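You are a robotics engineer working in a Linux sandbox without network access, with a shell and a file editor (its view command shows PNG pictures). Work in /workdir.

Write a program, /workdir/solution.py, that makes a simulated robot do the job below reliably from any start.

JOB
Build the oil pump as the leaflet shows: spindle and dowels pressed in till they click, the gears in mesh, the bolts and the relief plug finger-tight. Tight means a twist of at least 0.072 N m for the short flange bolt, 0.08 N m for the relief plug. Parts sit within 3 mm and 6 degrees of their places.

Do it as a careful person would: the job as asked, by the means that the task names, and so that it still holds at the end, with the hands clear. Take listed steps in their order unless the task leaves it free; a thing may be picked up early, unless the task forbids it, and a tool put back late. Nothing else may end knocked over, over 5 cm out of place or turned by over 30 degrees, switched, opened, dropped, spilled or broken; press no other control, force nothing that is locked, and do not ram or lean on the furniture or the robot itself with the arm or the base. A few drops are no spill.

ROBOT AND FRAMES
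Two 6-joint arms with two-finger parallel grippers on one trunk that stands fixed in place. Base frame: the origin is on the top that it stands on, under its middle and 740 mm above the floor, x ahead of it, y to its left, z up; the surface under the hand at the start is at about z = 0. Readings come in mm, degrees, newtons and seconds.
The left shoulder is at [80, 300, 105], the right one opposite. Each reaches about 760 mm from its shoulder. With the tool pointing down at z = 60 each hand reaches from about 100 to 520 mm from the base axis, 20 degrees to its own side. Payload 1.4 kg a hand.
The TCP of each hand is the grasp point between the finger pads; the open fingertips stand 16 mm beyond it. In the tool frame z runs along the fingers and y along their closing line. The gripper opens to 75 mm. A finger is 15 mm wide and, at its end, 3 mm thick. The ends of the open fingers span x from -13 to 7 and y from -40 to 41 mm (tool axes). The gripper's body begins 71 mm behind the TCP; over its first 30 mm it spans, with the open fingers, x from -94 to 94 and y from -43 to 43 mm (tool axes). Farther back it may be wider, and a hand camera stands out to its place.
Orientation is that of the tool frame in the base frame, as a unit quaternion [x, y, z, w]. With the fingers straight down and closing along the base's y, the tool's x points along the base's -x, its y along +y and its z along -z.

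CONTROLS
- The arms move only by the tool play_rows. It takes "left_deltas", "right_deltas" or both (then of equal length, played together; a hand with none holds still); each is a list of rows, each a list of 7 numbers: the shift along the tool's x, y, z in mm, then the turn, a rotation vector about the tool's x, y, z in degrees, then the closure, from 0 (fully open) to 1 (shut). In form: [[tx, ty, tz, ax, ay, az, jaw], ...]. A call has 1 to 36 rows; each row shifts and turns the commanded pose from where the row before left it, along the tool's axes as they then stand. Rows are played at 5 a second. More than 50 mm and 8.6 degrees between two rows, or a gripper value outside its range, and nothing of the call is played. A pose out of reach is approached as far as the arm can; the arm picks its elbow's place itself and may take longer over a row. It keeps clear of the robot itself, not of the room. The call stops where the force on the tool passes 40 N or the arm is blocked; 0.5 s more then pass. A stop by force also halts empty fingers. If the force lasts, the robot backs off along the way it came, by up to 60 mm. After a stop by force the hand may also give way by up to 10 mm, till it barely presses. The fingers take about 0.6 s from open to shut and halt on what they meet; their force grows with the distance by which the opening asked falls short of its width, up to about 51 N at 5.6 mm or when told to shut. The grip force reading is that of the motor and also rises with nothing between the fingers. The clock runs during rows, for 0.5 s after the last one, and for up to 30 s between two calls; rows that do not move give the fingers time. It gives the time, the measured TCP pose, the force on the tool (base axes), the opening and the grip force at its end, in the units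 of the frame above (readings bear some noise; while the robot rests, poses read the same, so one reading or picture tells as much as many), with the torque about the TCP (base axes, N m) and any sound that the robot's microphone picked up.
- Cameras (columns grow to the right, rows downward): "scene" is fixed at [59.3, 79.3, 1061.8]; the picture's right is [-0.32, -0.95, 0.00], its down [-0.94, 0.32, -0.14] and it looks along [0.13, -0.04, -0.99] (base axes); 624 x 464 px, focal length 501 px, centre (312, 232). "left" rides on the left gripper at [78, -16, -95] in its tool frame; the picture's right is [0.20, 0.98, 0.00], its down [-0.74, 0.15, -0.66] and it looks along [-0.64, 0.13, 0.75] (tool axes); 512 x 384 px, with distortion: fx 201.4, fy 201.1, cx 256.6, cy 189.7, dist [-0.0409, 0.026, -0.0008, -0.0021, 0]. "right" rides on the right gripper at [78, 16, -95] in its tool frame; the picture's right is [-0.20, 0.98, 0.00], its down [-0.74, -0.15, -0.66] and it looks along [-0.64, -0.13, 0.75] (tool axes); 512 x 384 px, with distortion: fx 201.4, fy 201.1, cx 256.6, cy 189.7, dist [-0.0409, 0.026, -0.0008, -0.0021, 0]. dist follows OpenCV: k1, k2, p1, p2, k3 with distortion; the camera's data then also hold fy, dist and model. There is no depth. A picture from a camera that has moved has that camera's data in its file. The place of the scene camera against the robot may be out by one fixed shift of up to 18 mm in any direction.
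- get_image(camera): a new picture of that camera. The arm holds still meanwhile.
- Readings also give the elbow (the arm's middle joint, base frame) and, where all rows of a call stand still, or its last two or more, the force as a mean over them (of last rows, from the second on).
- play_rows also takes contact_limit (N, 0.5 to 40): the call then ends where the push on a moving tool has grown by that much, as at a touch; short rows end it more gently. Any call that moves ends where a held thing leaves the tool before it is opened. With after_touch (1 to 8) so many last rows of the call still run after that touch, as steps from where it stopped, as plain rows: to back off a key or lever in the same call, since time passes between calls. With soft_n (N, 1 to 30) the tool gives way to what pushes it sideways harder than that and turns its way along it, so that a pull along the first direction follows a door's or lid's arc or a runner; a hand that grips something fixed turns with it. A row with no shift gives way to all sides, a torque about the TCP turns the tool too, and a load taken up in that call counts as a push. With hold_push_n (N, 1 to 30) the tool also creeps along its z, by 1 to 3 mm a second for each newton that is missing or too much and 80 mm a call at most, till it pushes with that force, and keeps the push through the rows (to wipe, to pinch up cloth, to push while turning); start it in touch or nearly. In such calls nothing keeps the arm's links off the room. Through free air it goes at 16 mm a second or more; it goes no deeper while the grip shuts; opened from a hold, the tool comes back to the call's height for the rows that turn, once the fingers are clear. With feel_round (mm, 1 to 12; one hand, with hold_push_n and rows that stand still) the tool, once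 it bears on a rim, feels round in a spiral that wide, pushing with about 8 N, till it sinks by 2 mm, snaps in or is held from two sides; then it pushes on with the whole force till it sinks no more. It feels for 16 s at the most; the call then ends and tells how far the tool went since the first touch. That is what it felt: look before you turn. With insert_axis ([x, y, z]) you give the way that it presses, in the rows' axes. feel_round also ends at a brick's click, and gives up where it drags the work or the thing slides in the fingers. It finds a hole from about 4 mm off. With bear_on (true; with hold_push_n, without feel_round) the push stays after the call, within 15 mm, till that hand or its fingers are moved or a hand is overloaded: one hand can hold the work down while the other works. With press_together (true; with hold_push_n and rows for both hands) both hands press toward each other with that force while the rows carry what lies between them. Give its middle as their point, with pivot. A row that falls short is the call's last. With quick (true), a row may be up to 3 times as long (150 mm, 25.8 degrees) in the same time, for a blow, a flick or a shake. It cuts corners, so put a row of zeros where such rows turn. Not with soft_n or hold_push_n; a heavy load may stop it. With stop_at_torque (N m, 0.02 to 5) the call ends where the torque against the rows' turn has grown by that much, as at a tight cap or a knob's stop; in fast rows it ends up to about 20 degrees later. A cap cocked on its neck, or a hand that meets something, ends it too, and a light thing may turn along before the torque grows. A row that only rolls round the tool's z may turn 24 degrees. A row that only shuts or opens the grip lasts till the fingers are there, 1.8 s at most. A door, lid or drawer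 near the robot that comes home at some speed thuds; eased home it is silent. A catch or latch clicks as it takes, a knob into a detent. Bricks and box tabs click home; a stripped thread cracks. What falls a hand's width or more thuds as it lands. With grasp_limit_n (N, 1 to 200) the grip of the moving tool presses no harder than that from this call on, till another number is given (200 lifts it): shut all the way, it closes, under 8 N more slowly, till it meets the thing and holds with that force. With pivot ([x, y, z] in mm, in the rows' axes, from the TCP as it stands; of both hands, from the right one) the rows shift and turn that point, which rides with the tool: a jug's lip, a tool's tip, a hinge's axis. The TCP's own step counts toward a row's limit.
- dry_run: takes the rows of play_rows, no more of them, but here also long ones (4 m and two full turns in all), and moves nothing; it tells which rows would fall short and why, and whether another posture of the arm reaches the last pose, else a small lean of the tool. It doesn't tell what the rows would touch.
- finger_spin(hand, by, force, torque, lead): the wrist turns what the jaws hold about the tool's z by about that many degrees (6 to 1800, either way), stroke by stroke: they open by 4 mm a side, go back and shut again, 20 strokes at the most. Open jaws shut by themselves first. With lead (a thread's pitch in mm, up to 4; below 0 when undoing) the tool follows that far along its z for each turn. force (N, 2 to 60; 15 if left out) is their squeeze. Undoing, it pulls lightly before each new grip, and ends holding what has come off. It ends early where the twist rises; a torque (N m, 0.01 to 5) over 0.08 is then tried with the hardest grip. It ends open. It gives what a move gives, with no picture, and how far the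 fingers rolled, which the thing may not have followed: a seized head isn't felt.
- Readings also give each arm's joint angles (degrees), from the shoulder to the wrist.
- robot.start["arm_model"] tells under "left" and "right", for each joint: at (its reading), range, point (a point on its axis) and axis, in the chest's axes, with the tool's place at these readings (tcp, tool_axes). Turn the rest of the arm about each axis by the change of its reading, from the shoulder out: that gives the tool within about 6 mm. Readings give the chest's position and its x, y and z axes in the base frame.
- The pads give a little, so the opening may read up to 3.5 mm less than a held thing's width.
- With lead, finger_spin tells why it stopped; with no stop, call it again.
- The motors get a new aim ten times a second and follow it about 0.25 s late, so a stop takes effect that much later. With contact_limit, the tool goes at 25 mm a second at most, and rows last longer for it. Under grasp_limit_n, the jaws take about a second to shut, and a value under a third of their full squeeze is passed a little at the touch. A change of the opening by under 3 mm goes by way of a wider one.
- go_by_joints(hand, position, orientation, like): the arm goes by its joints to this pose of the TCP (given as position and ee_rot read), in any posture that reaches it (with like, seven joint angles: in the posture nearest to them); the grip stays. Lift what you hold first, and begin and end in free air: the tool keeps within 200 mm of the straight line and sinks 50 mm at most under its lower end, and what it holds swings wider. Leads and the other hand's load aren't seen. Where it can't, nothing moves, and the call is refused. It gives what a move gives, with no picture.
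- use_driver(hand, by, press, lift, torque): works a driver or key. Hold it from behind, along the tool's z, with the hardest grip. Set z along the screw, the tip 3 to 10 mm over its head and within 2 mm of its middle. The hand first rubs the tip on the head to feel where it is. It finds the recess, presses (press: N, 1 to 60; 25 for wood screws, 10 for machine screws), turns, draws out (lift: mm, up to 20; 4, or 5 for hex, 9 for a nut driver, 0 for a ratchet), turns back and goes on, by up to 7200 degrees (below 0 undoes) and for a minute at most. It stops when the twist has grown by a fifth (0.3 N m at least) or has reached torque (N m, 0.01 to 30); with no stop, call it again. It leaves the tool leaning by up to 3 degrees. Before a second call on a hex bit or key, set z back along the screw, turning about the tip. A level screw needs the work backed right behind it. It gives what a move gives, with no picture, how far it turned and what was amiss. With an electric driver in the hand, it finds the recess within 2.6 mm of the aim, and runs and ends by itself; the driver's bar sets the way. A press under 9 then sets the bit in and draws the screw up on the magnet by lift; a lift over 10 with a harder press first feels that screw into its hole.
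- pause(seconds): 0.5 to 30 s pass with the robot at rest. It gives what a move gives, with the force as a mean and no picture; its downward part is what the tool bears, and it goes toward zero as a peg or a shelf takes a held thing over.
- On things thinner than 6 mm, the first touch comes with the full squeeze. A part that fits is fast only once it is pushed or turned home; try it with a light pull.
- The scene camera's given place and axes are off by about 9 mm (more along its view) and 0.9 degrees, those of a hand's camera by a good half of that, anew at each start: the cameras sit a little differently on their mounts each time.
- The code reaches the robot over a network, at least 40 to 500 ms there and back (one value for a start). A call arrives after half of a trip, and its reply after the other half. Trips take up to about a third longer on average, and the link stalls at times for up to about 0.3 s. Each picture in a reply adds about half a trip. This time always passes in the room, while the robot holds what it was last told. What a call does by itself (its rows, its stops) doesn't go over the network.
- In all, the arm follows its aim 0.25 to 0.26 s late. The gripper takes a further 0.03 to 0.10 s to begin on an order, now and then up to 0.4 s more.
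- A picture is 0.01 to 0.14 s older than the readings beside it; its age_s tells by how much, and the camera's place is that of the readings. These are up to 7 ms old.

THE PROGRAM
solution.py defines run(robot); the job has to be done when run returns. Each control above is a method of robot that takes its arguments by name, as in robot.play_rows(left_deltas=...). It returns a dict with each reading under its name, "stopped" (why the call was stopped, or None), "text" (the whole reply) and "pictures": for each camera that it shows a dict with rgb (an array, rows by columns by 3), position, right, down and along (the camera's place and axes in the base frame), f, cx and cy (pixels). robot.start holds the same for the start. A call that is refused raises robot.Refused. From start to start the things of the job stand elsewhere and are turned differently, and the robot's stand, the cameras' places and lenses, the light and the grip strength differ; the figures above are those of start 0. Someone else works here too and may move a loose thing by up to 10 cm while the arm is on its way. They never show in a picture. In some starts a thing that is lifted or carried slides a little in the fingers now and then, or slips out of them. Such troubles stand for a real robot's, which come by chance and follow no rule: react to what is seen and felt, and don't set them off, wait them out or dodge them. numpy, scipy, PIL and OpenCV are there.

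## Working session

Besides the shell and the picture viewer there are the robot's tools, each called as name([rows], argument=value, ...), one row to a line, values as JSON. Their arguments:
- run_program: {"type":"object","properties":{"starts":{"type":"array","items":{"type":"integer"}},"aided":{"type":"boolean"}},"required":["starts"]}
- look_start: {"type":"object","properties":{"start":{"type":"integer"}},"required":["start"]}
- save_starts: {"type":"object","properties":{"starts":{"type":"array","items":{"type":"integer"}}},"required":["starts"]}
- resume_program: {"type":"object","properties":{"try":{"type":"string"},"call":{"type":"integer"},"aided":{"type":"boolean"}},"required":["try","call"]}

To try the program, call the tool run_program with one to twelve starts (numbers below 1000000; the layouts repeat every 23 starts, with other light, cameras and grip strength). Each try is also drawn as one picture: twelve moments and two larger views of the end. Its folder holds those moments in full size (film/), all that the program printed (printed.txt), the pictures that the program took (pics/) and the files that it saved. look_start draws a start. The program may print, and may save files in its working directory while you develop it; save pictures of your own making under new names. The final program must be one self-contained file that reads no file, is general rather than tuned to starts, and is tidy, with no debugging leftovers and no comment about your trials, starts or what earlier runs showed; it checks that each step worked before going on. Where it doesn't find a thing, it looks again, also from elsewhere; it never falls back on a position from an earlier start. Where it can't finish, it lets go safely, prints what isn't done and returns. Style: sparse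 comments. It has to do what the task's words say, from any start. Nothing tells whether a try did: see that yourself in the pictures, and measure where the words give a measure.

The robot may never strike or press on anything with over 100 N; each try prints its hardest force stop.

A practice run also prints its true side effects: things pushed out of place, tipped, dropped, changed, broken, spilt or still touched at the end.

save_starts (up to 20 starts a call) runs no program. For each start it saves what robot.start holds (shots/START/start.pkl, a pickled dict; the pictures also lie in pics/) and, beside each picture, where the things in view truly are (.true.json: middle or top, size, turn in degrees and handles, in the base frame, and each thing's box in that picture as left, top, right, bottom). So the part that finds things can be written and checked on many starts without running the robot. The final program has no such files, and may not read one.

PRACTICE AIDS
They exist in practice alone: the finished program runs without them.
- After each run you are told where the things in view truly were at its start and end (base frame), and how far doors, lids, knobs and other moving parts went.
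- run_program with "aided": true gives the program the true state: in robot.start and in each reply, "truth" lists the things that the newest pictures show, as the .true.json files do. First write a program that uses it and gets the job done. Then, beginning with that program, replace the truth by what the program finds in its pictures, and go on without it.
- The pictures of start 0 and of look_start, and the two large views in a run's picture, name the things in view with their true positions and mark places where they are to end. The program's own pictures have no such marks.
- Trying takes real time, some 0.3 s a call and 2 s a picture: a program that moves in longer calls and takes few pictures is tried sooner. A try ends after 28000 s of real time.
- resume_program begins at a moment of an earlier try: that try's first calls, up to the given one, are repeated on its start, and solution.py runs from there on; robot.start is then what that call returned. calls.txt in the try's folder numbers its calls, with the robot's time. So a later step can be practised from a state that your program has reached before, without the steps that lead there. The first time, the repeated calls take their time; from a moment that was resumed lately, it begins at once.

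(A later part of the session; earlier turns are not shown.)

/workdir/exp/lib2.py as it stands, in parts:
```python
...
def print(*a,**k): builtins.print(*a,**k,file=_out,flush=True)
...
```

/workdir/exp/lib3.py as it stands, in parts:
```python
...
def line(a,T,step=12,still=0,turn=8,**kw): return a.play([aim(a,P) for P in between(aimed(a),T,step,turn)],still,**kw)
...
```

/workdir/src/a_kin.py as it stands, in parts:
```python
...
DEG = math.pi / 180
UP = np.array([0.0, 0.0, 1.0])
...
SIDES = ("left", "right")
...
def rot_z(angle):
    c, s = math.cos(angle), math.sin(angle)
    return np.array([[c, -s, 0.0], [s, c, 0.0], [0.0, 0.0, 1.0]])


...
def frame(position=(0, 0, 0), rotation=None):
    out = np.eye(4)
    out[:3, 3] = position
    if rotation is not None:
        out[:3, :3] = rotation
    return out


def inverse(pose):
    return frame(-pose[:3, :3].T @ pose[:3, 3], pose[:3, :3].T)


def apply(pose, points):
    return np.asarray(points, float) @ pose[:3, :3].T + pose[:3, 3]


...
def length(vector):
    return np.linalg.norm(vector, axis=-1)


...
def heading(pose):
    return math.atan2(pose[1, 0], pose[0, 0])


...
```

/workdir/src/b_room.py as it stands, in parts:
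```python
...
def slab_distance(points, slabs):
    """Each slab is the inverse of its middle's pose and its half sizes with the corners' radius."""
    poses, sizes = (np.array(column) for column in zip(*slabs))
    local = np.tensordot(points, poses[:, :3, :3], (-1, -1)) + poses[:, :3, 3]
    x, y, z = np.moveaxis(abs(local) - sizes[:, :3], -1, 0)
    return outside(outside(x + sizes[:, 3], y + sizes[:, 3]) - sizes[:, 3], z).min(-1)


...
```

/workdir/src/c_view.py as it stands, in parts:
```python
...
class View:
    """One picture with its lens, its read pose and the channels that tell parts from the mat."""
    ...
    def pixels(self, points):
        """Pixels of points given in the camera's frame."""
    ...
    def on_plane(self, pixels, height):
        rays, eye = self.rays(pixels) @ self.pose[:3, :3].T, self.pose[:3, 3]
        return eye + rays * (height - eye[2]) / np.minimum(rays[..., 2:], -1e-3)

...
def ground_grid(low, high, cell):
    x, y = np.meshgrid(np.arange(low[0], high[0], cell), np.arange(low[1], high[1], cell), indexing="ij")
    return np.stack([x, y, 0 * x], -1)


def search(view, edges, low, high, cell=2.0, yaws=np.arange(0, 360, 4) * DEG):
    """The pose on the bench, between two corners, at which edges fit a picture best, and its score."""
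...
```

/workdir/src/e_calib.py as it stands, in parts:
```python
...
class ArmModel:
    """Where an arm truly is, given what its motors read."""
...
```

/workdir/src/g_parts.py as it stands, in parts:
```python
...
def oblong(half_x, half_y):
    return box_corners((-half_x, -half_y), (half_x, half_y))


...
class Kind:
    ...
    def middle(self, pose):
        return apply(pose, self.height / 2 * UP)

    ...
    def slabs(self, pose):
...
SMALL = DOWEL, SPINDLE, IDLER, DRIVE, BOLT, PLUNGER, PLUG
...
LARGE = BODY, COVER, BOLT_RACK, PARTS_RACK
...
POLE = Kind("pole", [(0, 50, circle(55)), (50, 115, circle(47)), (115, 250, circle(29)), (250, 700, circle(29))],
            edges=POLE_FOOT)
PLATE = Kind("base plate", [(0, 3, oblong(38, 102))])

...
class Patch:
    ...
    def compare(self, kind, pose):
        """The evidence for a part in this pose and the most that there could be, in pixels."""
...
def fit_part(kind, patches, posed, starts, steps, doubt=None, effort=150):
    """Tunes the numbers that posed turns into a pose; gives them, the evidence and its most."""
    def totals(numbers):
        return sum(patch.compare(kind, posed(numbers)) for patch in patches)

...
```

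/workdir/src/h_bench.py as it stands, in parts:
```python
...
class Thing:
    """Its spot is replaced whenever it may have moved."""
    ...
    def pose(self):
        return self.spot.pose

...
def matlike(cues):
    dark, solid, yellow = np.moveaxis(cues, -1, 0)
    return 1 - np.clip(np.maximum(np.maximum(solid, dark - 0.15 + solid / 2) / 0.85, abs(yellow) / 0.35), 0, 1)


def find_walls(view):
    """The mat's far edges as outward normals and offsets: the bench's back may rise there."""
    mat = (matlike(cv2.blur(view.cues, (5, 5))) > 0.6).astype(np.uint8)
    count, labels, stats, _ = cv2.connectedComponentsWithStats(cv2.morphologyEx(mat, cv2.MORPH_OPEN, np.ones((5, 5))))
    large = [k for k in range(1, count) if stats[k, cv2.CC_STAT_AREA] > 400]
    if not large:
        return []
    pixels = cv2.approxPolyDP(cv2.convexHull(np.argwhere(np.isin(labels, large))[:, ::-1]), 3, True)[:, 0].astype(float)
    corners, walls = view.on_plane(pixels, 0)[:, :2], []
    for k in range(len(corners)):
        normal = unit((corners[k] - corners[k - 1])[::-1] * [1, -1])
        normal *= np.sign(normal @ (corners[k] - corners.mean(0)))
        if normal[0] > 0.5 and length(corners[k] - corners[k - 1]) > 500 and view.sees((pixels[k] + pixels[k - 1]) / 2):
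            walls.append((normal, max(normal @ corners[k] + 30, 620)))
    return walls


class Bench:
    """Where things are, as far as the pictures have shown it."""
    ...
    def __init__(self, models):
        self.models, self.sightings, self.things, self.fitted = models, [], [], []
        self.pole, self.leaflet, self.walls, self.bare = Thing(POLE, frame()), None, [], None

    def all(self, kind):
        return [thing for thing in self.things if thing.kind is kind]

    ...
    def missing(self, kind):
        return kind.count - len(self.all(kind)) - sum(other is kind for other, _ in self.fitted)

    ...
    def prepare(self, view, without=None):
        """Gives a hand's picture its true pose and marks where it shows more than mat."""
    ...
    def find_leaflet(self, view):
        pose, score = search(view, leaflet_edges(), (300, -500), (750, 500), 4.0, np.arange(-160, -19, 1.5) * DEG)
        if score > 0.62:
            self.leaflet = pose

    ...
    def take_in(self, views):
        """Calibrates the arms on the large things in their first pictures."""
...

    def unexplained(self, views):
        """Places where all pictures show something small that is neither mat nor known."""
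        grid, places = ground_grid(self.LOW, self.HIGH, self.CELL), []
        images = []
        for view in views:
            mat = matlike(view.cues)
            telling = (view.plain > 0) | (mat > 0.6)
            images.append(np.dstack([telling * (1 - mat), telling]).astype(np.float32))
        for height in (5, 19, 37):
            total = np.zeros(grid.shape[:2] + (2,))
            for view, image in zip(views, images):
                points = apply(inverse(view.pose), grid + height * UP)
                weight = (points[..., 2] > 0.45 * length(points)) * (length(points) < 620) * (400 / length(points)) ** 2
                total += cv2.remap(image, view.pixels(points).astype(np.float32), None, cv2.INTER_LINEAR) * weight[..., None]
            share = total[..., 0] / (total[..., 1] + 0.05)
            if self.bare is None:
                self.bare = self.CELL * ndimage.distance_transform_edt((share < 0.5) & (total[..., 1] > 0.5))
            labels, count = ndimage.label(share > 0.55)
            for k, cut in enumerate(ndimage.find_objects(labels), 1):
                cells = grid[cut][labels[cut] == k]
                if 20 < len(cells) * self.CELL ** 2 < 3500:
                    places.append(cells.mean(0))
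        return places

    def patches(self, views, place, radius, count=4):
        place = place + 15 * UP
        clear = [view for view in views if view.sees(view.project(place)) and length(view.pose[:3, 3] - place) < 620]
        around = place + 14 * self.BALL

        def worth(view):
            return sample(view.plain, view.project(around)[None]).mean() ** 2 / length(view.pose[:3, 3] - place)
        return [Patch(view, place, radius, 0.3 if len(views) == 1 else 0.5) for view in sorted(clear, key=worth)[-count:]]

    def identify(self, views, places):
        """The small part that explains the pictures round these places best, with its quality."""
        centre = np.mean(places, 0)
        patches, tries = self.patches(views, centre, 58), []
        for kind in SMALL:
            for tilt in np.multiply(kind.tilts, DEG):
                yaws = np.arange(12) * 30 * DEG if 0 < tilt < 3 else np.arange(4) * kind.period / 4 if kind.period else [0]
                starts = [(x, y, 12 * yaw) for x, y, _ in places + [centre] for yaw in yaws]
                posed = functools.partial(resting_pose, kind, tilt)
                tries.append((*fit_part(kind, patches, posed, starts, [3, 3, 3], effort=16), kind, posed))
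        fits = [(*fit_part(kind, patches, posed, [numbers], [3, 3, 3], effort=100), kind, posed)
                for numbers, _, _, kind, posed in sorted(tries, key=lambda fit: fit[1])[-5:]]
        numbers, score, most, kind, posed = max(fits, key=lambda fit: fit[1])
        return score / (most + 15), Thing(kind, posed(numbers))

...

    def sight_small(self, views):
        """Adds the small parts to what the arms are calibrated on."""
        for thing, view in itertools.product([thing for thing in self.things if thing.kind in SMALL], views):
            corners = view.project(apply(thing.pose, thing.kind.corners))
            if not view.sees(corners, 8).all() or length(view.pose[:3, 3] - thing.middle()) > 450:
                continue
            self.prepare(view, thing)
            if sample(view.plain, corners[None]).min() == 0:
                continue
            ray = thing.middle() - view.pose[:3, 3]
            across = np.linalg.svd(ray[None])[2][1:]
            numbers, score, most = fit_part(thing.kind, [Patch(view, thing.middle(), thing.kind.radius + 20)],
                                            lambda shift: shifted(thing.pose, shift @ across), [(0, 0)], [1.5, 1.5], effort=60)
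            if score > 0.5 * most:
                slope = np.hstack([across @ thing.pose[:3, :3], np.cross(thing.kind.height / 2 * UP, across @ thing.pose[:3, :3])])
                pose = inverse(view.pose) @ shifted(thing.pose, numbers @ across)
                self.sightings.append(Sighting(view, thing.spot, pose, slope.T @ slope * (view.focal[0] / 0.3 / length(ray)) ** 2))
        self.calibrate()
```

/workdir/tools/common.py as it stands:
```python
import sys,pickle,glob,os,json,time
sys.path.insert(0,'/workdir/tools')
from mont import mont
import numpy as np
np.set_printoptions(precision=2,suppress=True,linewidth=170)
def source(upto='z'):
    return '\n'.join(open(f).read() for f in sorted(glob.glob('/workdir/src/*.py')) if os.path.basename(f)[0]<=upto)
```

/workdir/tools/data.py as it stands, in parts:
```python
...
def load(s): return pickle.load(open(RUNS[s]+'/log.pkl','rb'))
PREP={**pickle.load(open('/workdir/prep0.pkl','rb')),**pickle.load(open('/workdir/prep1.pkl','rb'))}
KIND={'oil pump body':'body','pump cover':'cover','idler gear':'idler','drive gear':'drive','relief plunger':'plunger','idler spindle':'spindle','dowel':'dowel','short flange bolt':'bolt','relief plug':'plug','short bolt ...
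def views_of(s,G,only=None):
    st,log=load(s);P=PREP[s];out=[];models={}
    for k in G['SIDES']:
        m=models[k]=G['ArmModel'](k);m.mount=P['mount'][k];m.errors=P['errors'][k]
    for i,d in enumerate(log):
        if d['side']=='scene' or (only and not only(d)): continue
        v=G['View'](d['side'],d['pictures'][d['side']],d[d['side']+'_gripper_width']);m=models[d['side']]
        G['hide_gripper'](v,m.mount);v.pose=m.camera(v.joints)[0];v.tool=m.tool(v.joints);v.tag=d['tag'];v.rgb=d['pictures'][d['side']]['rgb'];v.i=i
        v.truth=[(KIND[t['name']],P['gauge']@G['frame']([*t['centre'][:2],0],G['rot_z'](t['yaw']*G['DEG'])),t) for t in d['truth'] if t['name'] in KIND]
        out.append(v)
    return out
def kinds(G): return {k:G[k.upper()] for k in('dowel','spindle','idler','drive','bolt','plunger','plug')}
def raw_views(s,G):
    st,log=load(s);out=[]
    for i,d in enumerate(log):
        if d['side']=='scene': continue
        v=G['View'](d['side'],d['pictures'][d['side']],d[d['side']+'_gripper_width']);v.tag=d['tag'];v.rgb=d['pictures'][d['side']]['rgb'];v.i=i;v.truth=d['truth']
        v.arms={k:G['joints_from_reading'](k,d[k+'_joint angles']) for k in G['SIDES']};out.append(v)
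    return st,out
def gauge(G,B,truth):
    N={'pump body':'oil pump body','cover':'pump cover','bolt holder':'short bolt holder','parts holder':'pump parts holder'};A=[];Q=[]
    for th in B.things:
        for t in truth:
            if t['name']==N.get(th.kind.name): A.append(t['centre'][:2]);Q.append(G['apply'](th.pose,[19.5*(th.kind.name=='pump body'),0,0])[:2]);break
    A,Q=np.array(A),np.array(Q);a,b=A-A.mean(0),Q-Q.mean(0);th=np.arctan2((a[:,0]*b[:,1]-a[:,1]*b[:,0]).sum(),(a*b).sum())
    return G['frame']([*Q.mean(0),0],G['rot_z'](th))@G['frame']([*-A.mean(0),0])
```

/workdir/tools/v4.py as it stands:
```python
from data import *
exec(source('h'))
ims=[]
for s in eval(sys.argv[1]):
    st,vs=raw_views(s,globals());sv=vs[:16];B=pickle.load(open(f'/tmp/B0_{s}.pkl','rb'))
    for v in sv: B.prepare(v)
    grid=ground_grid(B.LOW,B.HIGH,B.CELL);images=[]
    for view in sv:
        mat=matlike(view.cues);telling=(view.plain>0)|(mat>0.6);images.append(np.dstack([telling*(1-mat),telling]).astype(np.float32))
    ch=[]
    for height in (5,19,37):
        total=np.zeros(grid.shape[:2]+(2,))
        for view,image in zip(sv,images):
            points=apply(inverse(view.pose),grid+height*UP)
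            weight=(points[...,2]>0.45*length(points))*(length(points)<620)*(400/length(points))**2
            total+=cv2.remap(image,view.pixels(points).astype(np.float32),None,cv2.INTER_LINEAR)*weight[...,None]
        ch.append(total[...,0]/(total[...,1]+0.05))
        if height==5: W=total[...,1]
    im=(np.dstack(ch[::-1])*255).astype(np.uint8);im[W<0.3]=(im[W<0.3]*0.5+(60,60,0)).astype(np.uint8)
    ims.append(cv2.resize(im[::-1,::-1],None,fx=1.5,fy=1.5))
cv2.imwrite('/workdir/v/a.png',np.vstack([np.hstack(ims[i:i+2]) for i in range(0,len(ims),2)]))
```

View /workdir/v/a.png

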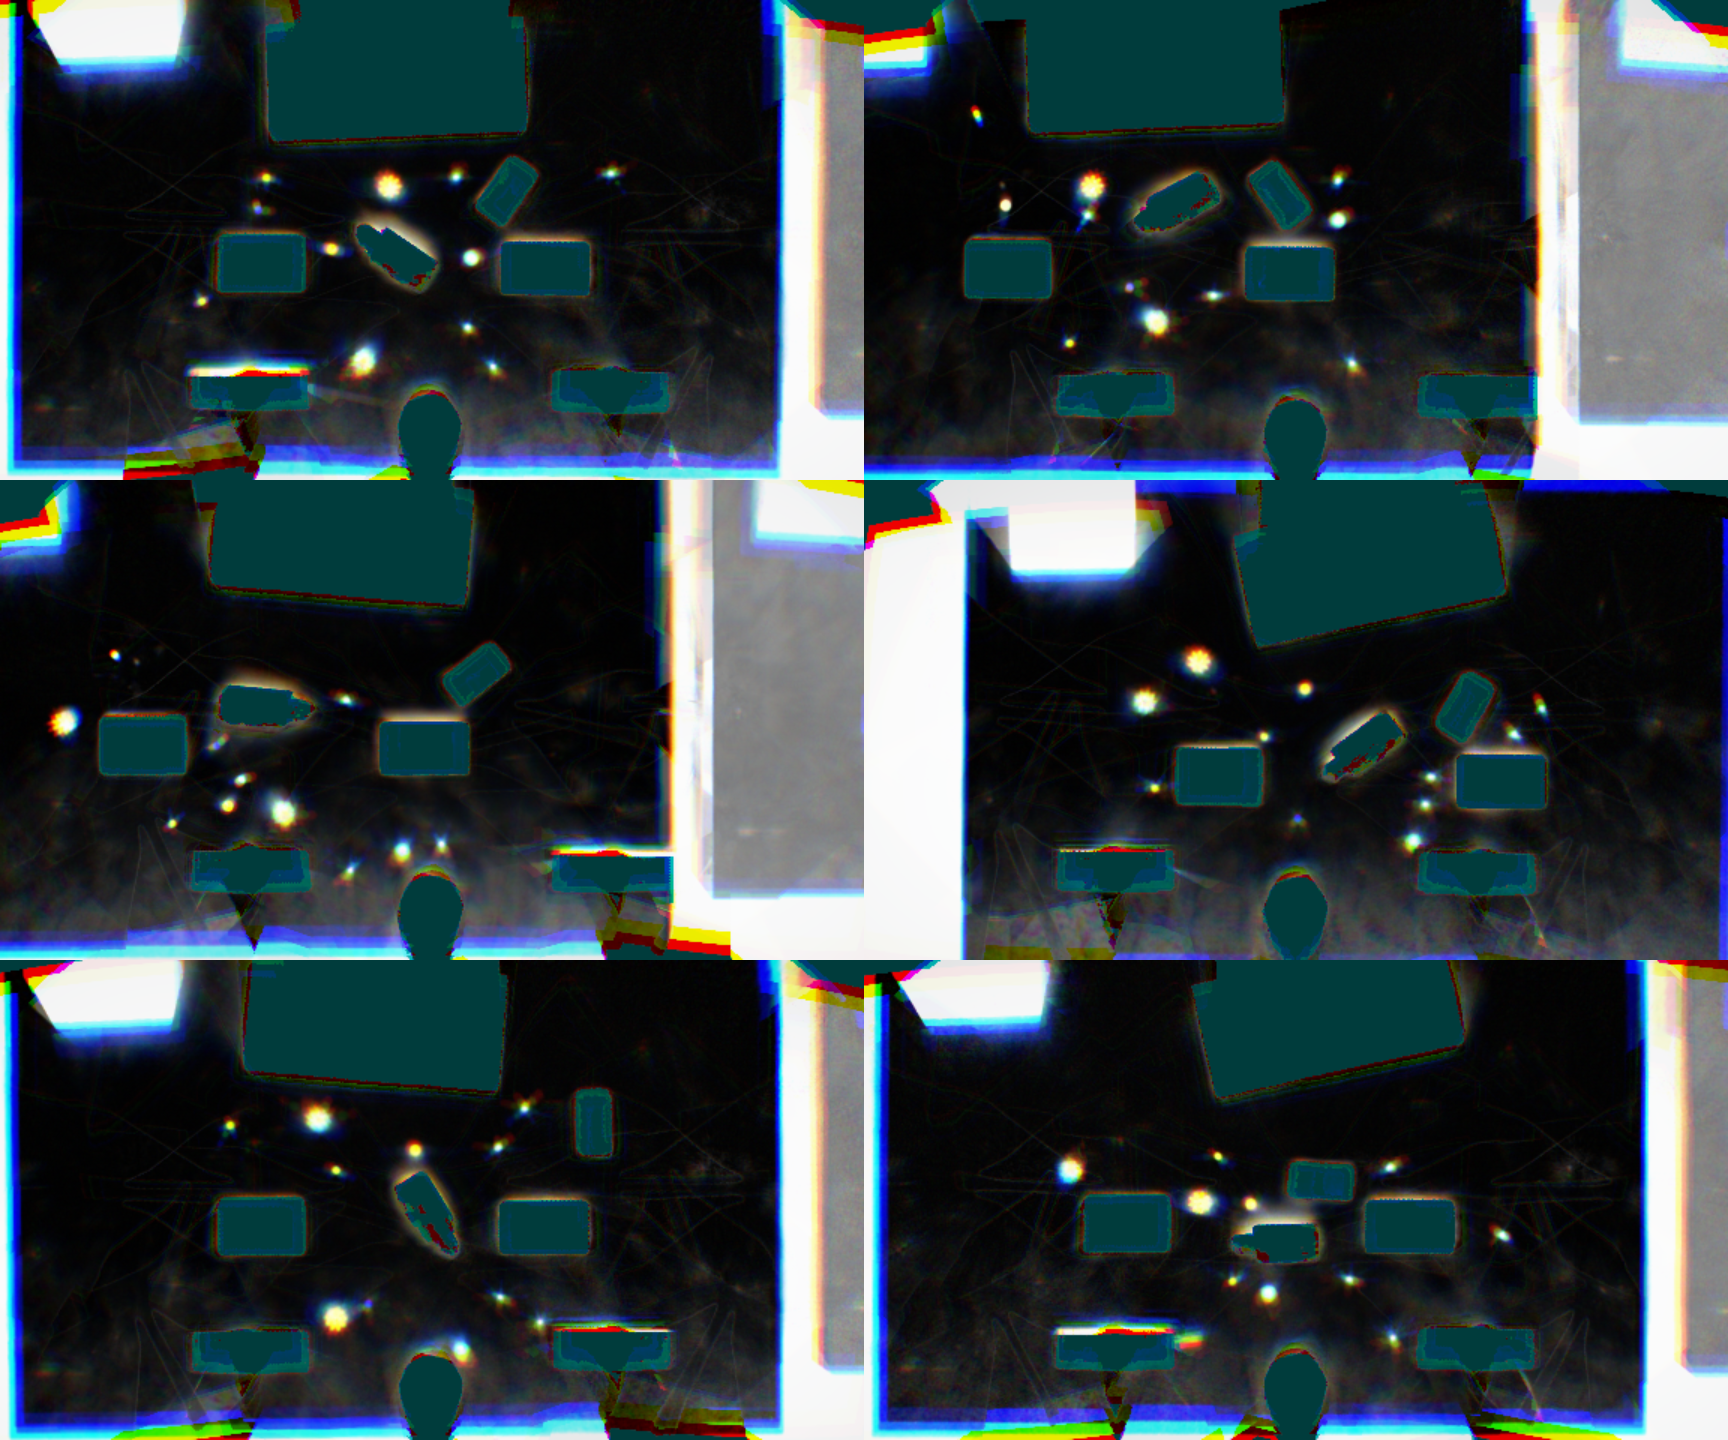

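```bash
cd /workdir && python - <<'E'
import re
p='src/h_bench.py';s=open(p).read()
a=s.index('    def unexplained(');b=s.index('    def patches(')
s=s[:a]+'''    def unexplained(self, views):
        """Places on the mat where all pictures show something small that isn't known."""
        grid, images, peaks = ground_grid(self.LOW, self.HIGH, self.CELL), [], []
        for view in views:
            mat = matlike(view.cues)
            telling = (view.plain > 0) | (mat > 0.6)
            images.append(np.dstack([telling * (1 - mat), telling]).astype(np.float32))
        for height in (5, 19, 37):
            total = np.zeros(grid.shape[:2] + (2,), np.float32)
            for view, image in zip(views, images):
                points = apply(inverse(view.pose), grid + height * UP)
                weight = (points[..., 2] > 0.45 * length(points)) * (length(points) < 620) * (400 / length(points)) ** 2
                total += cv2.remap(image, view.pixels(points).astype(np.float32), None, cv2.INTER_LINEAR) * weight[..., None]
            share = total[..., 0] / (total[..., 1] + 0.1)
            if self.mat is None:
                bare = cv2.erode(((share < 0.3) & (total[..., 1] > 0.3)).astype(np.uint8), np.ones((9, 9)))
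                self.mat = cv2.convexHull(grid[bare > 0, :2].astype(np.float32))
            long = np.max([cv2.morphologyEx(share, cv2.MORPH_OPEN, stroke(k * 15 * DEG, 14)) for k in range(12)], 0)
            peaks.append(cv2.GaussianBlur(share - long, (0, 0), 0.8))
        peak = np.max(peaks, 0)
        labels, count = ndimage.label((peak > 0.3) & (peak > 0.7 * cv2.dilate(peak, np.ones((7, 7)))))
        places = [grid[labels == k].mean(0) for k in range(1, count + 1)]
        return [place for place in places if self.on_mat(place) > 0 and slab_distance(place + 2 * UP, self.slabs()) > 3]

    def on_mat(self, place):
        return cv2.pointPolygonTest(self.mat, (float(place[0]), float(place[1])), True)

'''+s[b:]
s=s.replace("self.pole, self.leaflet, self.walls, self.bare =","self.pole, self.leaflet, self.walls, self.mat =")
s=s.replace('''def find_walls(view):''','''def stroke(angle, half):
    end = np.rint(half * np.array([math.cos(angle), math.sin(angle)])).astype(int)
    return cv2.line(np.zeros((2 * half + 1,) * 2, np.uint8), half - end, half + end, 1)


def find_walls(view):''')
a=s.index('    def identify(');b=s.index('    def sight_small(')
s=s[:a]+'''    def identify(self, views, place, kinds=SMALL):
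        """The small part that explains the pictures round a place best, after its quality."""
        patches, tries = self.patches(views, place, 58), []
        for kind in kinds:
            for tilt in np.multiply(kind.tilts, DEG):
                yaws = np.arange(12) * 30 * DEG if 0 < tilt < 3 else np.arange(4) * kind.period / 4 if kind.period else [0]
                starts = [(*place[:2], 12 * yaw) for yaw in yaws]
                posed = functools.partial(resting_pose, kind, tilt)
                tries.append((*fit_part(kind, patches, posed, starts, [3, 3, 3], effort=20), kind, posed))
        fits = [(*fit_part(kind, patches, posed, [numbers], [3, 3, 3], effort=100), kind, posed)
                for numbers, _, _, kind, posed in sorted(tries, key=lambda fit: fit[1])[-5:]]
        numbers, score, most, kind, posed = max(fits, key=lambda fit: fit[1])
        return score / (most + 15), Thing(kind, posed(numbers))

    def find_small(self, views):
        for view in views:
            self.prepare(view)
        found = [self.identify(views, place) for place in self.unexplained(views)]
        for quality, thing in sorted(found, key=lambda hit: -hit[0]):
            if quality > 0.3 and self.missing(thing.kind) and slab_distance(thing.middle() * [1, 1, 0] + 5 * UP, self.slabs()) > 3:
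                self.things.append(thing)
        return found

'''+s[b:]
open(p,'w').write(s)
p='src/g_parts.py';s=open(p).read()
s=s.replace("return sum(patch.compare(kind, posed(numbers)) for patch in patches)","return sum((patch.compare(kind, posed(numbers)) for patch in patches), np.zeros(2))")
s=s.replace("oblong(38, 102)","oblong(48, 108)")
open(p,'w').write(s)
E
cat > tools/t4.py <<'E'
from data import *
exec(source('h'))
K=kinds(globals())
for s in eval(sys.argv[1]):
    st,vs=raw_views(s,globals());t0=time.time();sv=vs[:16]
    if not os.path.exists(f'/tmp/B0_{s}.pkl'):
        B=Bench({k:ArmModel(k) for k in SIDES})
        for k in SIDES: B.models[k].mount=PREP[s]['mount'][k]
        sc=View('scene',st['pictures']['scene']);B.find_leaflet(sc);B.walls=find_walls(sc);B.take_in(sv)
        pickle.dump(B,open(f'/tmp/B0_{s}.pkl','wb'))
    B=pickle.load(open(f'/tmp/B0_{s}.pkl','rb'));B.mat=None;t1=time.time()
    for th in B.things+[B.pole]: th.kind=[k for k in LARGE+(POLE,) if k.name==th.kind.name][0]
    found=B.find_small(sv);t2=time.time();pickle.dump(B,open(f'/tmp/B1_{s}.pkl','wb'));n0=len(B.sightings);B.sight_small(sv);t3=time.time()
    pickle.dump(B,open(f'/tmp/B2_{s}.pkl','wb'))
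    truth=list(st['truth'])
    for v in sv:
        for t in v.truth:
            if not any(u['name']==t['name'] and length(np.subtract(u['centre'],t['centre']))<4 for u in truth): truth.append(t)
    Gg=gauge(globals(),B,truth);L=[t for t in truth if t['name']=='leaflet'][0];D=inverse(Gg@frame([*L['centre'][:2],0],rot_z(L['yaw']*DEG))@frame([0,-96.5,0]))@B.leaflet
    errs=[];miss=[]
    for t in truth:
        k=K.get(KIND.get(t['name']))
        if k:
            e=[(length(th.middle()-apply(Gg,t['centre'])),abs(th.tilt()/DEG-t['tilt'])) for th in B.all(k)]
            if e and min(e)[0]<6 and min(e)[1]<10: errs.append(min(e)[0])
            else: miss.append((t['name'],t['centre']))
    print(s,'n',n0,len(B.sightings),'leaf',D[:2,3].round(),'%.1f'%(heading(D)/DEG),'pole',(B.pole.pose[:2,3]-Gg[:2,3]).round(1),'err %.1f %.1f'%(np.mean(errs),max(errs)),'minq %.2f'%min(q for q,t in found if t in B.things),'rej',len(found)-11,[(round(q,2).item(),t.kind.name,t.middle()[:2].round().tolist()) for q,t in found if t not in B.things and q>.2],'MISS' if miss else '',miss,'t %.0f %.0f %.0f'%(t1-t0,t2-t1,t3-t2),flush=True)
E
timeout 570 tools/par t4.py "range(23,46)" | cut -c1-330
```

```text
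23 n 21 57 leaf [-0.  3.] -0.0 pole [-4.8 -0.8] err 0.9 1.8 minq 0.43 rej 12 [(0.44, 'drive gear', [-51.0, 514.0]), (0.42, 'idler gear', [23.0, 18.0]), (0.43, 'idler gear', [23.0, 8.0]), (0.42, 'bolt', [103.0, 310.0]), (0.5, 'bolt', [103.0, 296.0]), (0.59, 'spindle', [368.0, 289.0]), (0.58, 'plunger', [386.0, -117.0]), (0.58, 'p
25 n 19 46 leaf [-0.  1.] -0.3 pole [-5.   0.7] err 0.8 1.4 minq 0.40 rej 14 [(0.54, 'relief plug', [-87.0, 432.0]), (0.7, 'drive gear', [183.0, 231.0]), (0.29, 'drive gear', [180.0, 230.0]), (0.66, 'bolt', [226.0, 136.0]), (0.56, 'bolt', [359.0, 347.0]), (0.75, 'idler gear', [407.0, 339.0]), (0.64, 'plunger', [410.0, 33.0]), (0
27 n 18 40 leaf [-1.  0.] -0.2 pole [-5.5 -0.5] err 0.8 1.4 minq 0.39 rej 16 [(0.54, 'plunger', [191.0, -122.0])]  [] t 0 41 1
29 n 20 52 leaf [-0.  1.] -0.1 pole [-5.6  0.8] err 0.7 1.3 minq 0.36 rej 11 [(0.81, 'drive gear', [-100.0, -449.0]), (0.88, 'drive gear', [-83.0, -447.0]), (0.21, 'spindle', [11.0, 292.0]), (0.35, 'dowel', [59.0, 172.0]), (0.35, 'dowel', [59.0, 171.0]), (0.29, 'bolt', [155.0, -129.0]), (0.69, 'drive gear', [283.0, 304.0]), (0.6
31 n 18 45 leaf [-2. -1.] -0.6 pole [-5.3  0.2] err 0.7 1.1 minq 0.45 rej 10 [(0.5, 'bolt', [337.0, -412.0]), (0.46, 'bolt', [337.0, -412.0])]  [] t 0 27 1
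33 n 17 41 leaf [-1.  1.] 0.1 pole [-6.1  0. ] err 0.8 1.8 minq 0.32 rej 8 [(0.29, 'relief plug', [-57.0, 381.0]), (0.4, 'spindle', [-29.0, -506.0]), (0.64, 'drive gear', [450.0, 187.0])] MISS [('drive gear', [446.0, 184.0, 28.0])] t 0 26 1
35 n 23 53 leaf [-1.  1.] -0.6 pole [-3.3  0. ] err 0.7 1.1 minq 0.37 rej 18 [(0.53, 'relief plug', [-89.0, -385.0]), (0.8, 'drive gear', [-82.0, 352.0]), (0.64, 'drive gear', [301.0, 345.0]), (0.36, 'bolt', [454.0, 36.0])] MISS [('drive gear', [314.0, 345.0, 28.0])] t 0 47 1
37 n 18 39 leaf [-57.  -1.] 0.4 pole [-6.2  0.4] err 1.3 3.4 minq 0.38 rej 13 [(0.58, 'drive gear', [-87.0, 357.0]), (0.28, 'idler gear', [25.0, -1.0]), (0.25, 'bolt', [296.0, 113.0]), (0.66, 'drive gear', [371.0, 333.0]), (0.59, 'spindle', [367.0, 120.0]), (0.52, 'bolt', [377.0, -156.0]), (0.31, 'idler gear', [375.0, 331.0]), (
39 n 20 48 leaf [-1.  0.] 0.0 pole [-6.5 -0. ] err 0.9 1.5 minq 0.44 rej 14 [(0.48, 'bolt', [319.0, 396.0]), (0.57, 'plunger', [305.0, -170.0]), (0.57, 'plunger', [305.0, -170.0]), (0.57, 'plunger', [304.0, -168.0]), (0.6, 'plunger', [305.0, -169.0]), (0.49, 'bolt', [319.0, 396.0])]  [] t 11 35 1
41 n 20 40 leaf [-2.  1.] -0.6 pole [-6.3 -1. ] err 0.7 1.2 minq 0.42 rej 9 [(0.44, 'idler gear', [7.0, 8.0]), (0.47, 'idler gear', [10.0, 3.0]), (0.24, 'bolt', [181.0, 32.0]), (0.54, 'bolt', [198.0, -347.0]), (0.57, 'spindle', [397.0, 242.0]), (0.57, 'spindle', [397.0, 242.0])] MISS [('idler spindle', [404.0, 240.0, 20.0])] t 8
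43 n 17 51 leaf [-1.  1.] -0.4 pole [-5.8  0.6] err 1.0 2.2 minq 0.37 rej 14 [(0.55, 'relief plug', [-60.0, -531.0]), (0.36, 'bolt', [101.0, -320.0]), (0.29, 'bolt', [104.0, -276.0]), (0.25, 'bolt', [103.0, -304.0]), (0.22, 'bolt', [102.0, -279.0]), (0.35, 'bolt', [102.0, -308.0]), (0.35, 'bolt', [102.0, -307.0]), (0.23, 'bolt',
numpy/_core/fromnumeric.py:3860: RuntimeWarning: Mean of empty slice.
  return _methods._mean(a, axis=axis, dtype=dtype,
numpy/_core/_methods.py:144: RuntimeWarning: invalid value encountered in scalar divide
  ret = ret.dtype.type(ret / rcount)
Traceback (most recent call last):
  File "/workdir/tools/t4.py", line 27, in <module>
    print(s,'n',n0,len(B.sightings),'leaf',D[:2,3].round(),'%.1f'%(heading(D)/DEG),'pole',(B.pole.pose[:2,3]-Gg[:2,3]).round(1),'err %.1f %.1f'%(np.mean(errs),max(errs)),'minq %.2f'%min(q for q,t in found if t in B.things),'rej',len(found)-11,[(round(q,2).item(),t.kind.name,t.middle()[:2].round().tolist()) for q,t in found if t 
                                                                                                                                                               ~~~^^^^^^
ValueError: max() iterable argument is empty
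24 n 22 56 leaf [-1.  2.] 0.0 pole [-5.4  1. ] err 1.0 1.5 minq 0.38 rej 13 [(0.48, 'bolt', [14.0, -286.0]), (0.23, 'idler gear', [10.0, 19.0])]  [] t 0 32 2
26 n 15 42 leaf [0. 1.] -1.1 pole [-5.6 -0.8] err 0.8 1.5 minq 0.36 rej 17 [(0.32, 'bolt', [168.0, 251.0]), (0.27, 'drive gear', [165.0, 250.0]), (0.6, 'bolt', [220.0, 316.0]), (0.55, 'spindle', [276.0, 358.0])]  [] t 0 37 1
28 n 21 47 leaf [-0. -0.] -0.5 pole [-4.9 -1.6] err 0.7 1.0 minq 0.44 rej 16 [(0.72, 'drive gear', [-58.0, -445.0]), (0.27, 'relief plug', [-54.0, -392.0]), (0.52, 'idler gear', [24.0, 5.0]), (0.52, 'idler gear', [25.0, 9.0]), (0.58, 'bolt', [89.0, -163.0]), (0.5, 'spindle', [79.0, 176.0]), (0.2, 'bolt', [99.0, 298.0]), (0.21, '
30 n 19 58 leaf [0. 1.] 0.5 pole [-4.4 -0.8] err 0.8 1.3 minq 0.51 rej 9 [(0.37, 'idler gear', [-93.0, 337.0]), (0.36, 'idler gear', [13.0, 11.0]), (0.38, 'idler gear', [13.0, 15.0])]  [] t 0 33 1
32 n 21 47 leaf [-1.  2.] 0.3 pole [2.5 7.3] err 1.0 1.7 minq 0.41 rej 15 [(0.55, 'bolt', [1.0, 284.0]), (0.72, 'drive gear', [92.0, 165.0]), (0.21, 'bolt', [260.0, 126.0]), (0.66, 'plunger', [345.0, -31.0]), (0.55, 'bolt', [401.0, 161.0])] MISS [('drive gear', [111.0, 167.0, 28.0]), ('idler spindle', [123.0, 375.0, 20.0]), ('sh
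34 n 18 54 leaf [-0.  1.] -0.1 pole [-5.6 -0.1] err 0.6 1.1 minq 0.45 rej 6 [(0.57, 'bolt', [106.0, 307.0]), (0.56, 'bolt', [448.0, -40.0])] MISS [('short flange bolt', [441.0, -31.0, 18.0])] t 37 28 2
36 n 21 54 leaf [0. 1.] 0.1 pole [-4.1  0.9] err 0.8 1.4 minq 0.48 rej 11 []  [] t 17 28 1
38 n 21 43 leaf [1. 2.] 0.7 pole [-2.9  0. ] err 0.8 1.7 minq 0.39 rej 9 [(0.25, 'spindle', [22.0, 232.0]), (0.27, 'bolt', [5.0, 288.0]), (0.39, 'dowel', [123.0, 299.0]), (0.67, 'drive gear', [395.0, 296.0]), (0.55, 'spindle', [376.0, 385.0]), (0.48, 'bolt', [397.0, -169.0])] MISS [('drive gear', [408.0, 291.0, 28.0]), ('short f
40 n 20 50 leaf [1. 1.] 0.3 pole [-5.3  0.8] err 0.8 1.5 minq 0.46 rej 10 [(0.55, 'relief plug', [-70.0, 399.0]), (0.48, 'dowel', [26.0, 88.0]), (0.74, 'drive gear', [172.0, 270.0]), (0.59, 'bolt', [242.0, -149.0])] MISS [('drive gear', [174.0, 270.0, 28.0])] t 13 26 1
42 n 17 45 leaf [-1.  1.] 0.4 pole [-5.7 -1.4] err 1.0 1.9 minq 0.42 rej 17 [(0.75, 'spindle', [-49.0, 339.0]), (0.54, 'relief plug', [-83.0, 413.0]), (0.55, 'bolt', [150.0, -278.0]), (0.32, 'bolt', [168.0, -99.0]), (0.49, 'spindle', [195.0, 80.0]), (0.5, 'spindle', [195.0, 80.0]), (0.29, 'relief plug', [275.0, -236.0]), (0.64, 
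44 n 15 42 leaf [1. 1.] 0.1 pole [-5.4  1.7] err 0.8 1.7 minq 0.36 rej 5 [(0.52, 'spindle', [179.0, -36.0])] MISS [('idler spindle', [183.0, -38.0, 20.0])] t 13 22 1
```

```bash
cd /workdir/tools && python v4.py "[45,37,32,34]" && python - <<'E'
from data import *
exec(source('h'))
B=pickle.load(open('/tmp/B0_45.pkl','rb'));st,log=load(45)
print([(t.kind.name,t.pose[:2,3],heading(t.pose)/DEG) for t in B.things],len(B.sightings))
print([(t['name'],t['centre'],t['yaw']) for t in st['truth']])
E
```

```text
[('pump body', array([ 209.15, -189.52]), -64.71924141678623), ('cover', array([ 348.62, -280.02]), 89.74250829525181), ('bolt holder', array([ 208.43, -339.72]), -90.3540741238492), ('parts holder', array([215.56, 130.94]), -90.26708625463681)] 17
[('oil pump body', [207.0, -172.0, 25.0], 115.0), ('idler gear', [378.0, 156.0, 10.0], -83.0), ('drive gear', [310.0, 186.0, 28.0], 106.0), ('pump cover', [355.0, -279.0, 8.0], 90.0), ('relief plunger', [360.0, 269.0, 9.0], 62.0), ('idler spindle', [98.0, 26.0, 20.0], -48.0), ('dowel', [403.0, 102.0, 12.0], 150.0), ('dowel', [359.0, 44.0, 12.0], -133.0), ('short flange bolt', [352.0, -112.0, 18.0], -139.0), ('short flange bolt', [93.0, -88.0, 18.0], -20.0), ('short flange bolt', [218.0, -46.0, 18.0], 89.0), ('relief plug', [302.0, -85.0, 18.0], 117.0), ('leaflet', [550.0, -183.0, 133.0], -88.0), ('short bolt holder', [215.0, -340.0, 11.0], -90.0), ('pump parts holder', [220.0, 130.0, 7.0], -90.0), ('red bench bin', [640.0, 380.0, 38.0], -88.0), ('short flange bolt', [239.0, -479.0, 18.0], -153.0)]
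```

View /workdir/v/a.png

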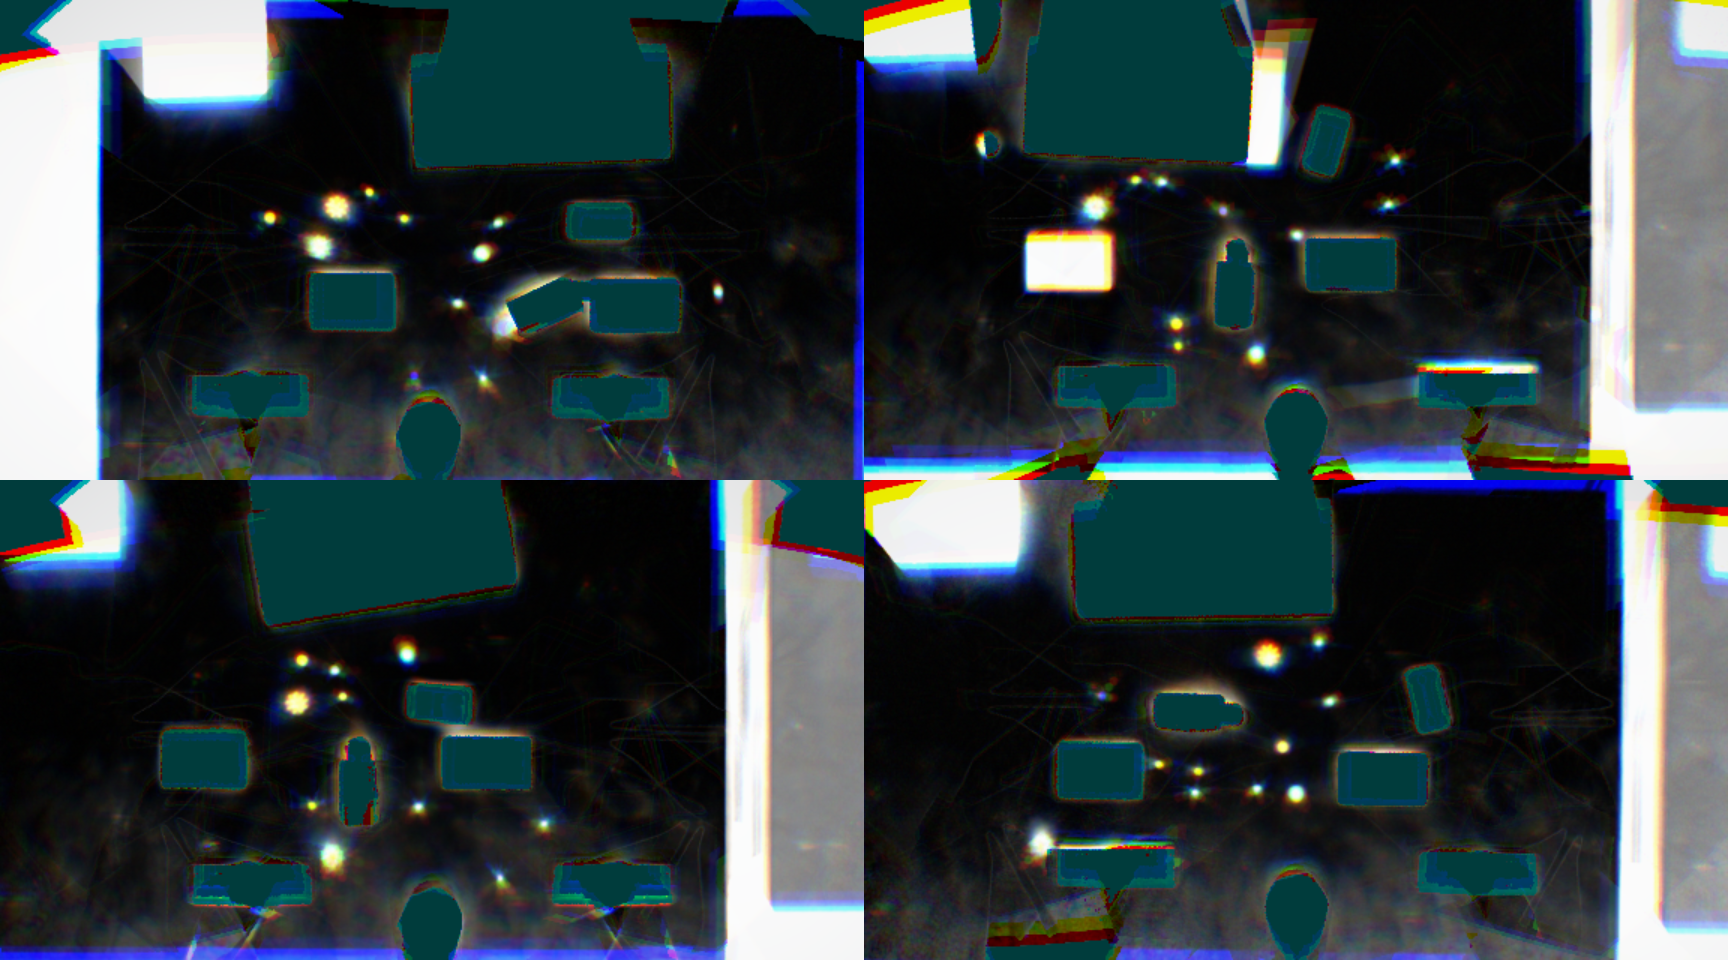

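```bash
cd /workdir/tools && python - <<'E'
from data import *
exec(source('h'))
for s,kind in((37,PARTS_RACK),(45,BODY)):
    st,vs=raw_views(s,globals());sv=vs[:16]
    B=Bench({k:ArmModel(k) for k in SIDES})
    for k in SIDES: B.models[k].mount=PREP[s]['mount'][k]
    for v in sv: B.prepare(v)
    for v in sorted(sv,key=lambda view: abs(view.pose[1, 3])):
        m=v.on_plane(v.centre-(0,60),0)[:2];p,sc=search(v,kind.edges,m-240,m+240);print(s,v.i,p[:2,3],round(heading(p)/DEG),'%.2f'%sc)
    if s==37:
        print([(t['name'],t['centre'],t['yaw']) for t in st['truth'] if 'holder' in t['name'] or 'leaf' in t['name']])
        ims=[cv2.resize(st['pictures']['scene']['rgb'],(512,384))]+[v.rgb for v in sv[:8]]
        cv2.imwrite('/workdir/v/a.png',np.vstack([np.hstack(ims[i:i+3]) for i in(0,3,6)])[...,::-1])
E
```

```text
37 4 [258.24 -85.73] 84 0.50
37 12 [ 247.75 -108.47] 88 0.45
37 3 [255.8  -83.99] 84 0.49
37 11 [248.23 -99.76] -92 0.52
37 5 [253.51 -71.31] -92 0.42
37 13 [246.85 -88.93] -92 0.60
37 2 [272.11 387.35] -96 0.57
37 10 [264.12 -64.06] -96 0.28
37 15 [ 108.59 -463.7 ] 176 0.28
37 7 [240.34 368.64] -96 0.63
37 1 [497.48 392.29] -8 0.39
37 9 [ 283.2  -505.49] 180 0.32
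37 14 [ 510.88 -546.17] 132 0.26
37 6 [443.86 131.36] 80 0.42
37 0 [235.09 381.31] -96 0.53
37 8 [ 218.99 -802.05] 160 0.29
[('leaflet', [539.0, 242.0, 133.0], -93.0), ('pump parts holder', [270.0, 380.0, 7.0], -90.0), ('short bolt holder', [265.0, -90.0, 11.0], -90.0)]
45 4 [483.09 -79.15] -124 0.41
45 12 [474.69 -69.45] 24 0.38
45 3 [ 214.76 -187.16] 116 0.63
45 11 [ 217.94 -184.28] 116 0.48
45 5 [571.49 319.82] 88 0.37
45 13 [ 218.52 -188.33] 116 0.70
45 10 [ 217.54 -196.74] -64 0.91
45 2 [583.14 467.08] -144 0.43
45 6 [355.58 190.84] 160 0.40
45 15 [ 325.75 -317.48] 92 0.51
45 9 [ 223.3  -726.21] 180 0.43
45 14 [ 215.93 -207.88] 116 0.71
45 7 [ 78.18 347.15] -84 0.35
45 1 [169.52 589.19] 168 0.41
45 0 [ 67.1  337.67] -88 0.36
45 8 [ 466.68 -765.52] 180 0.49
```

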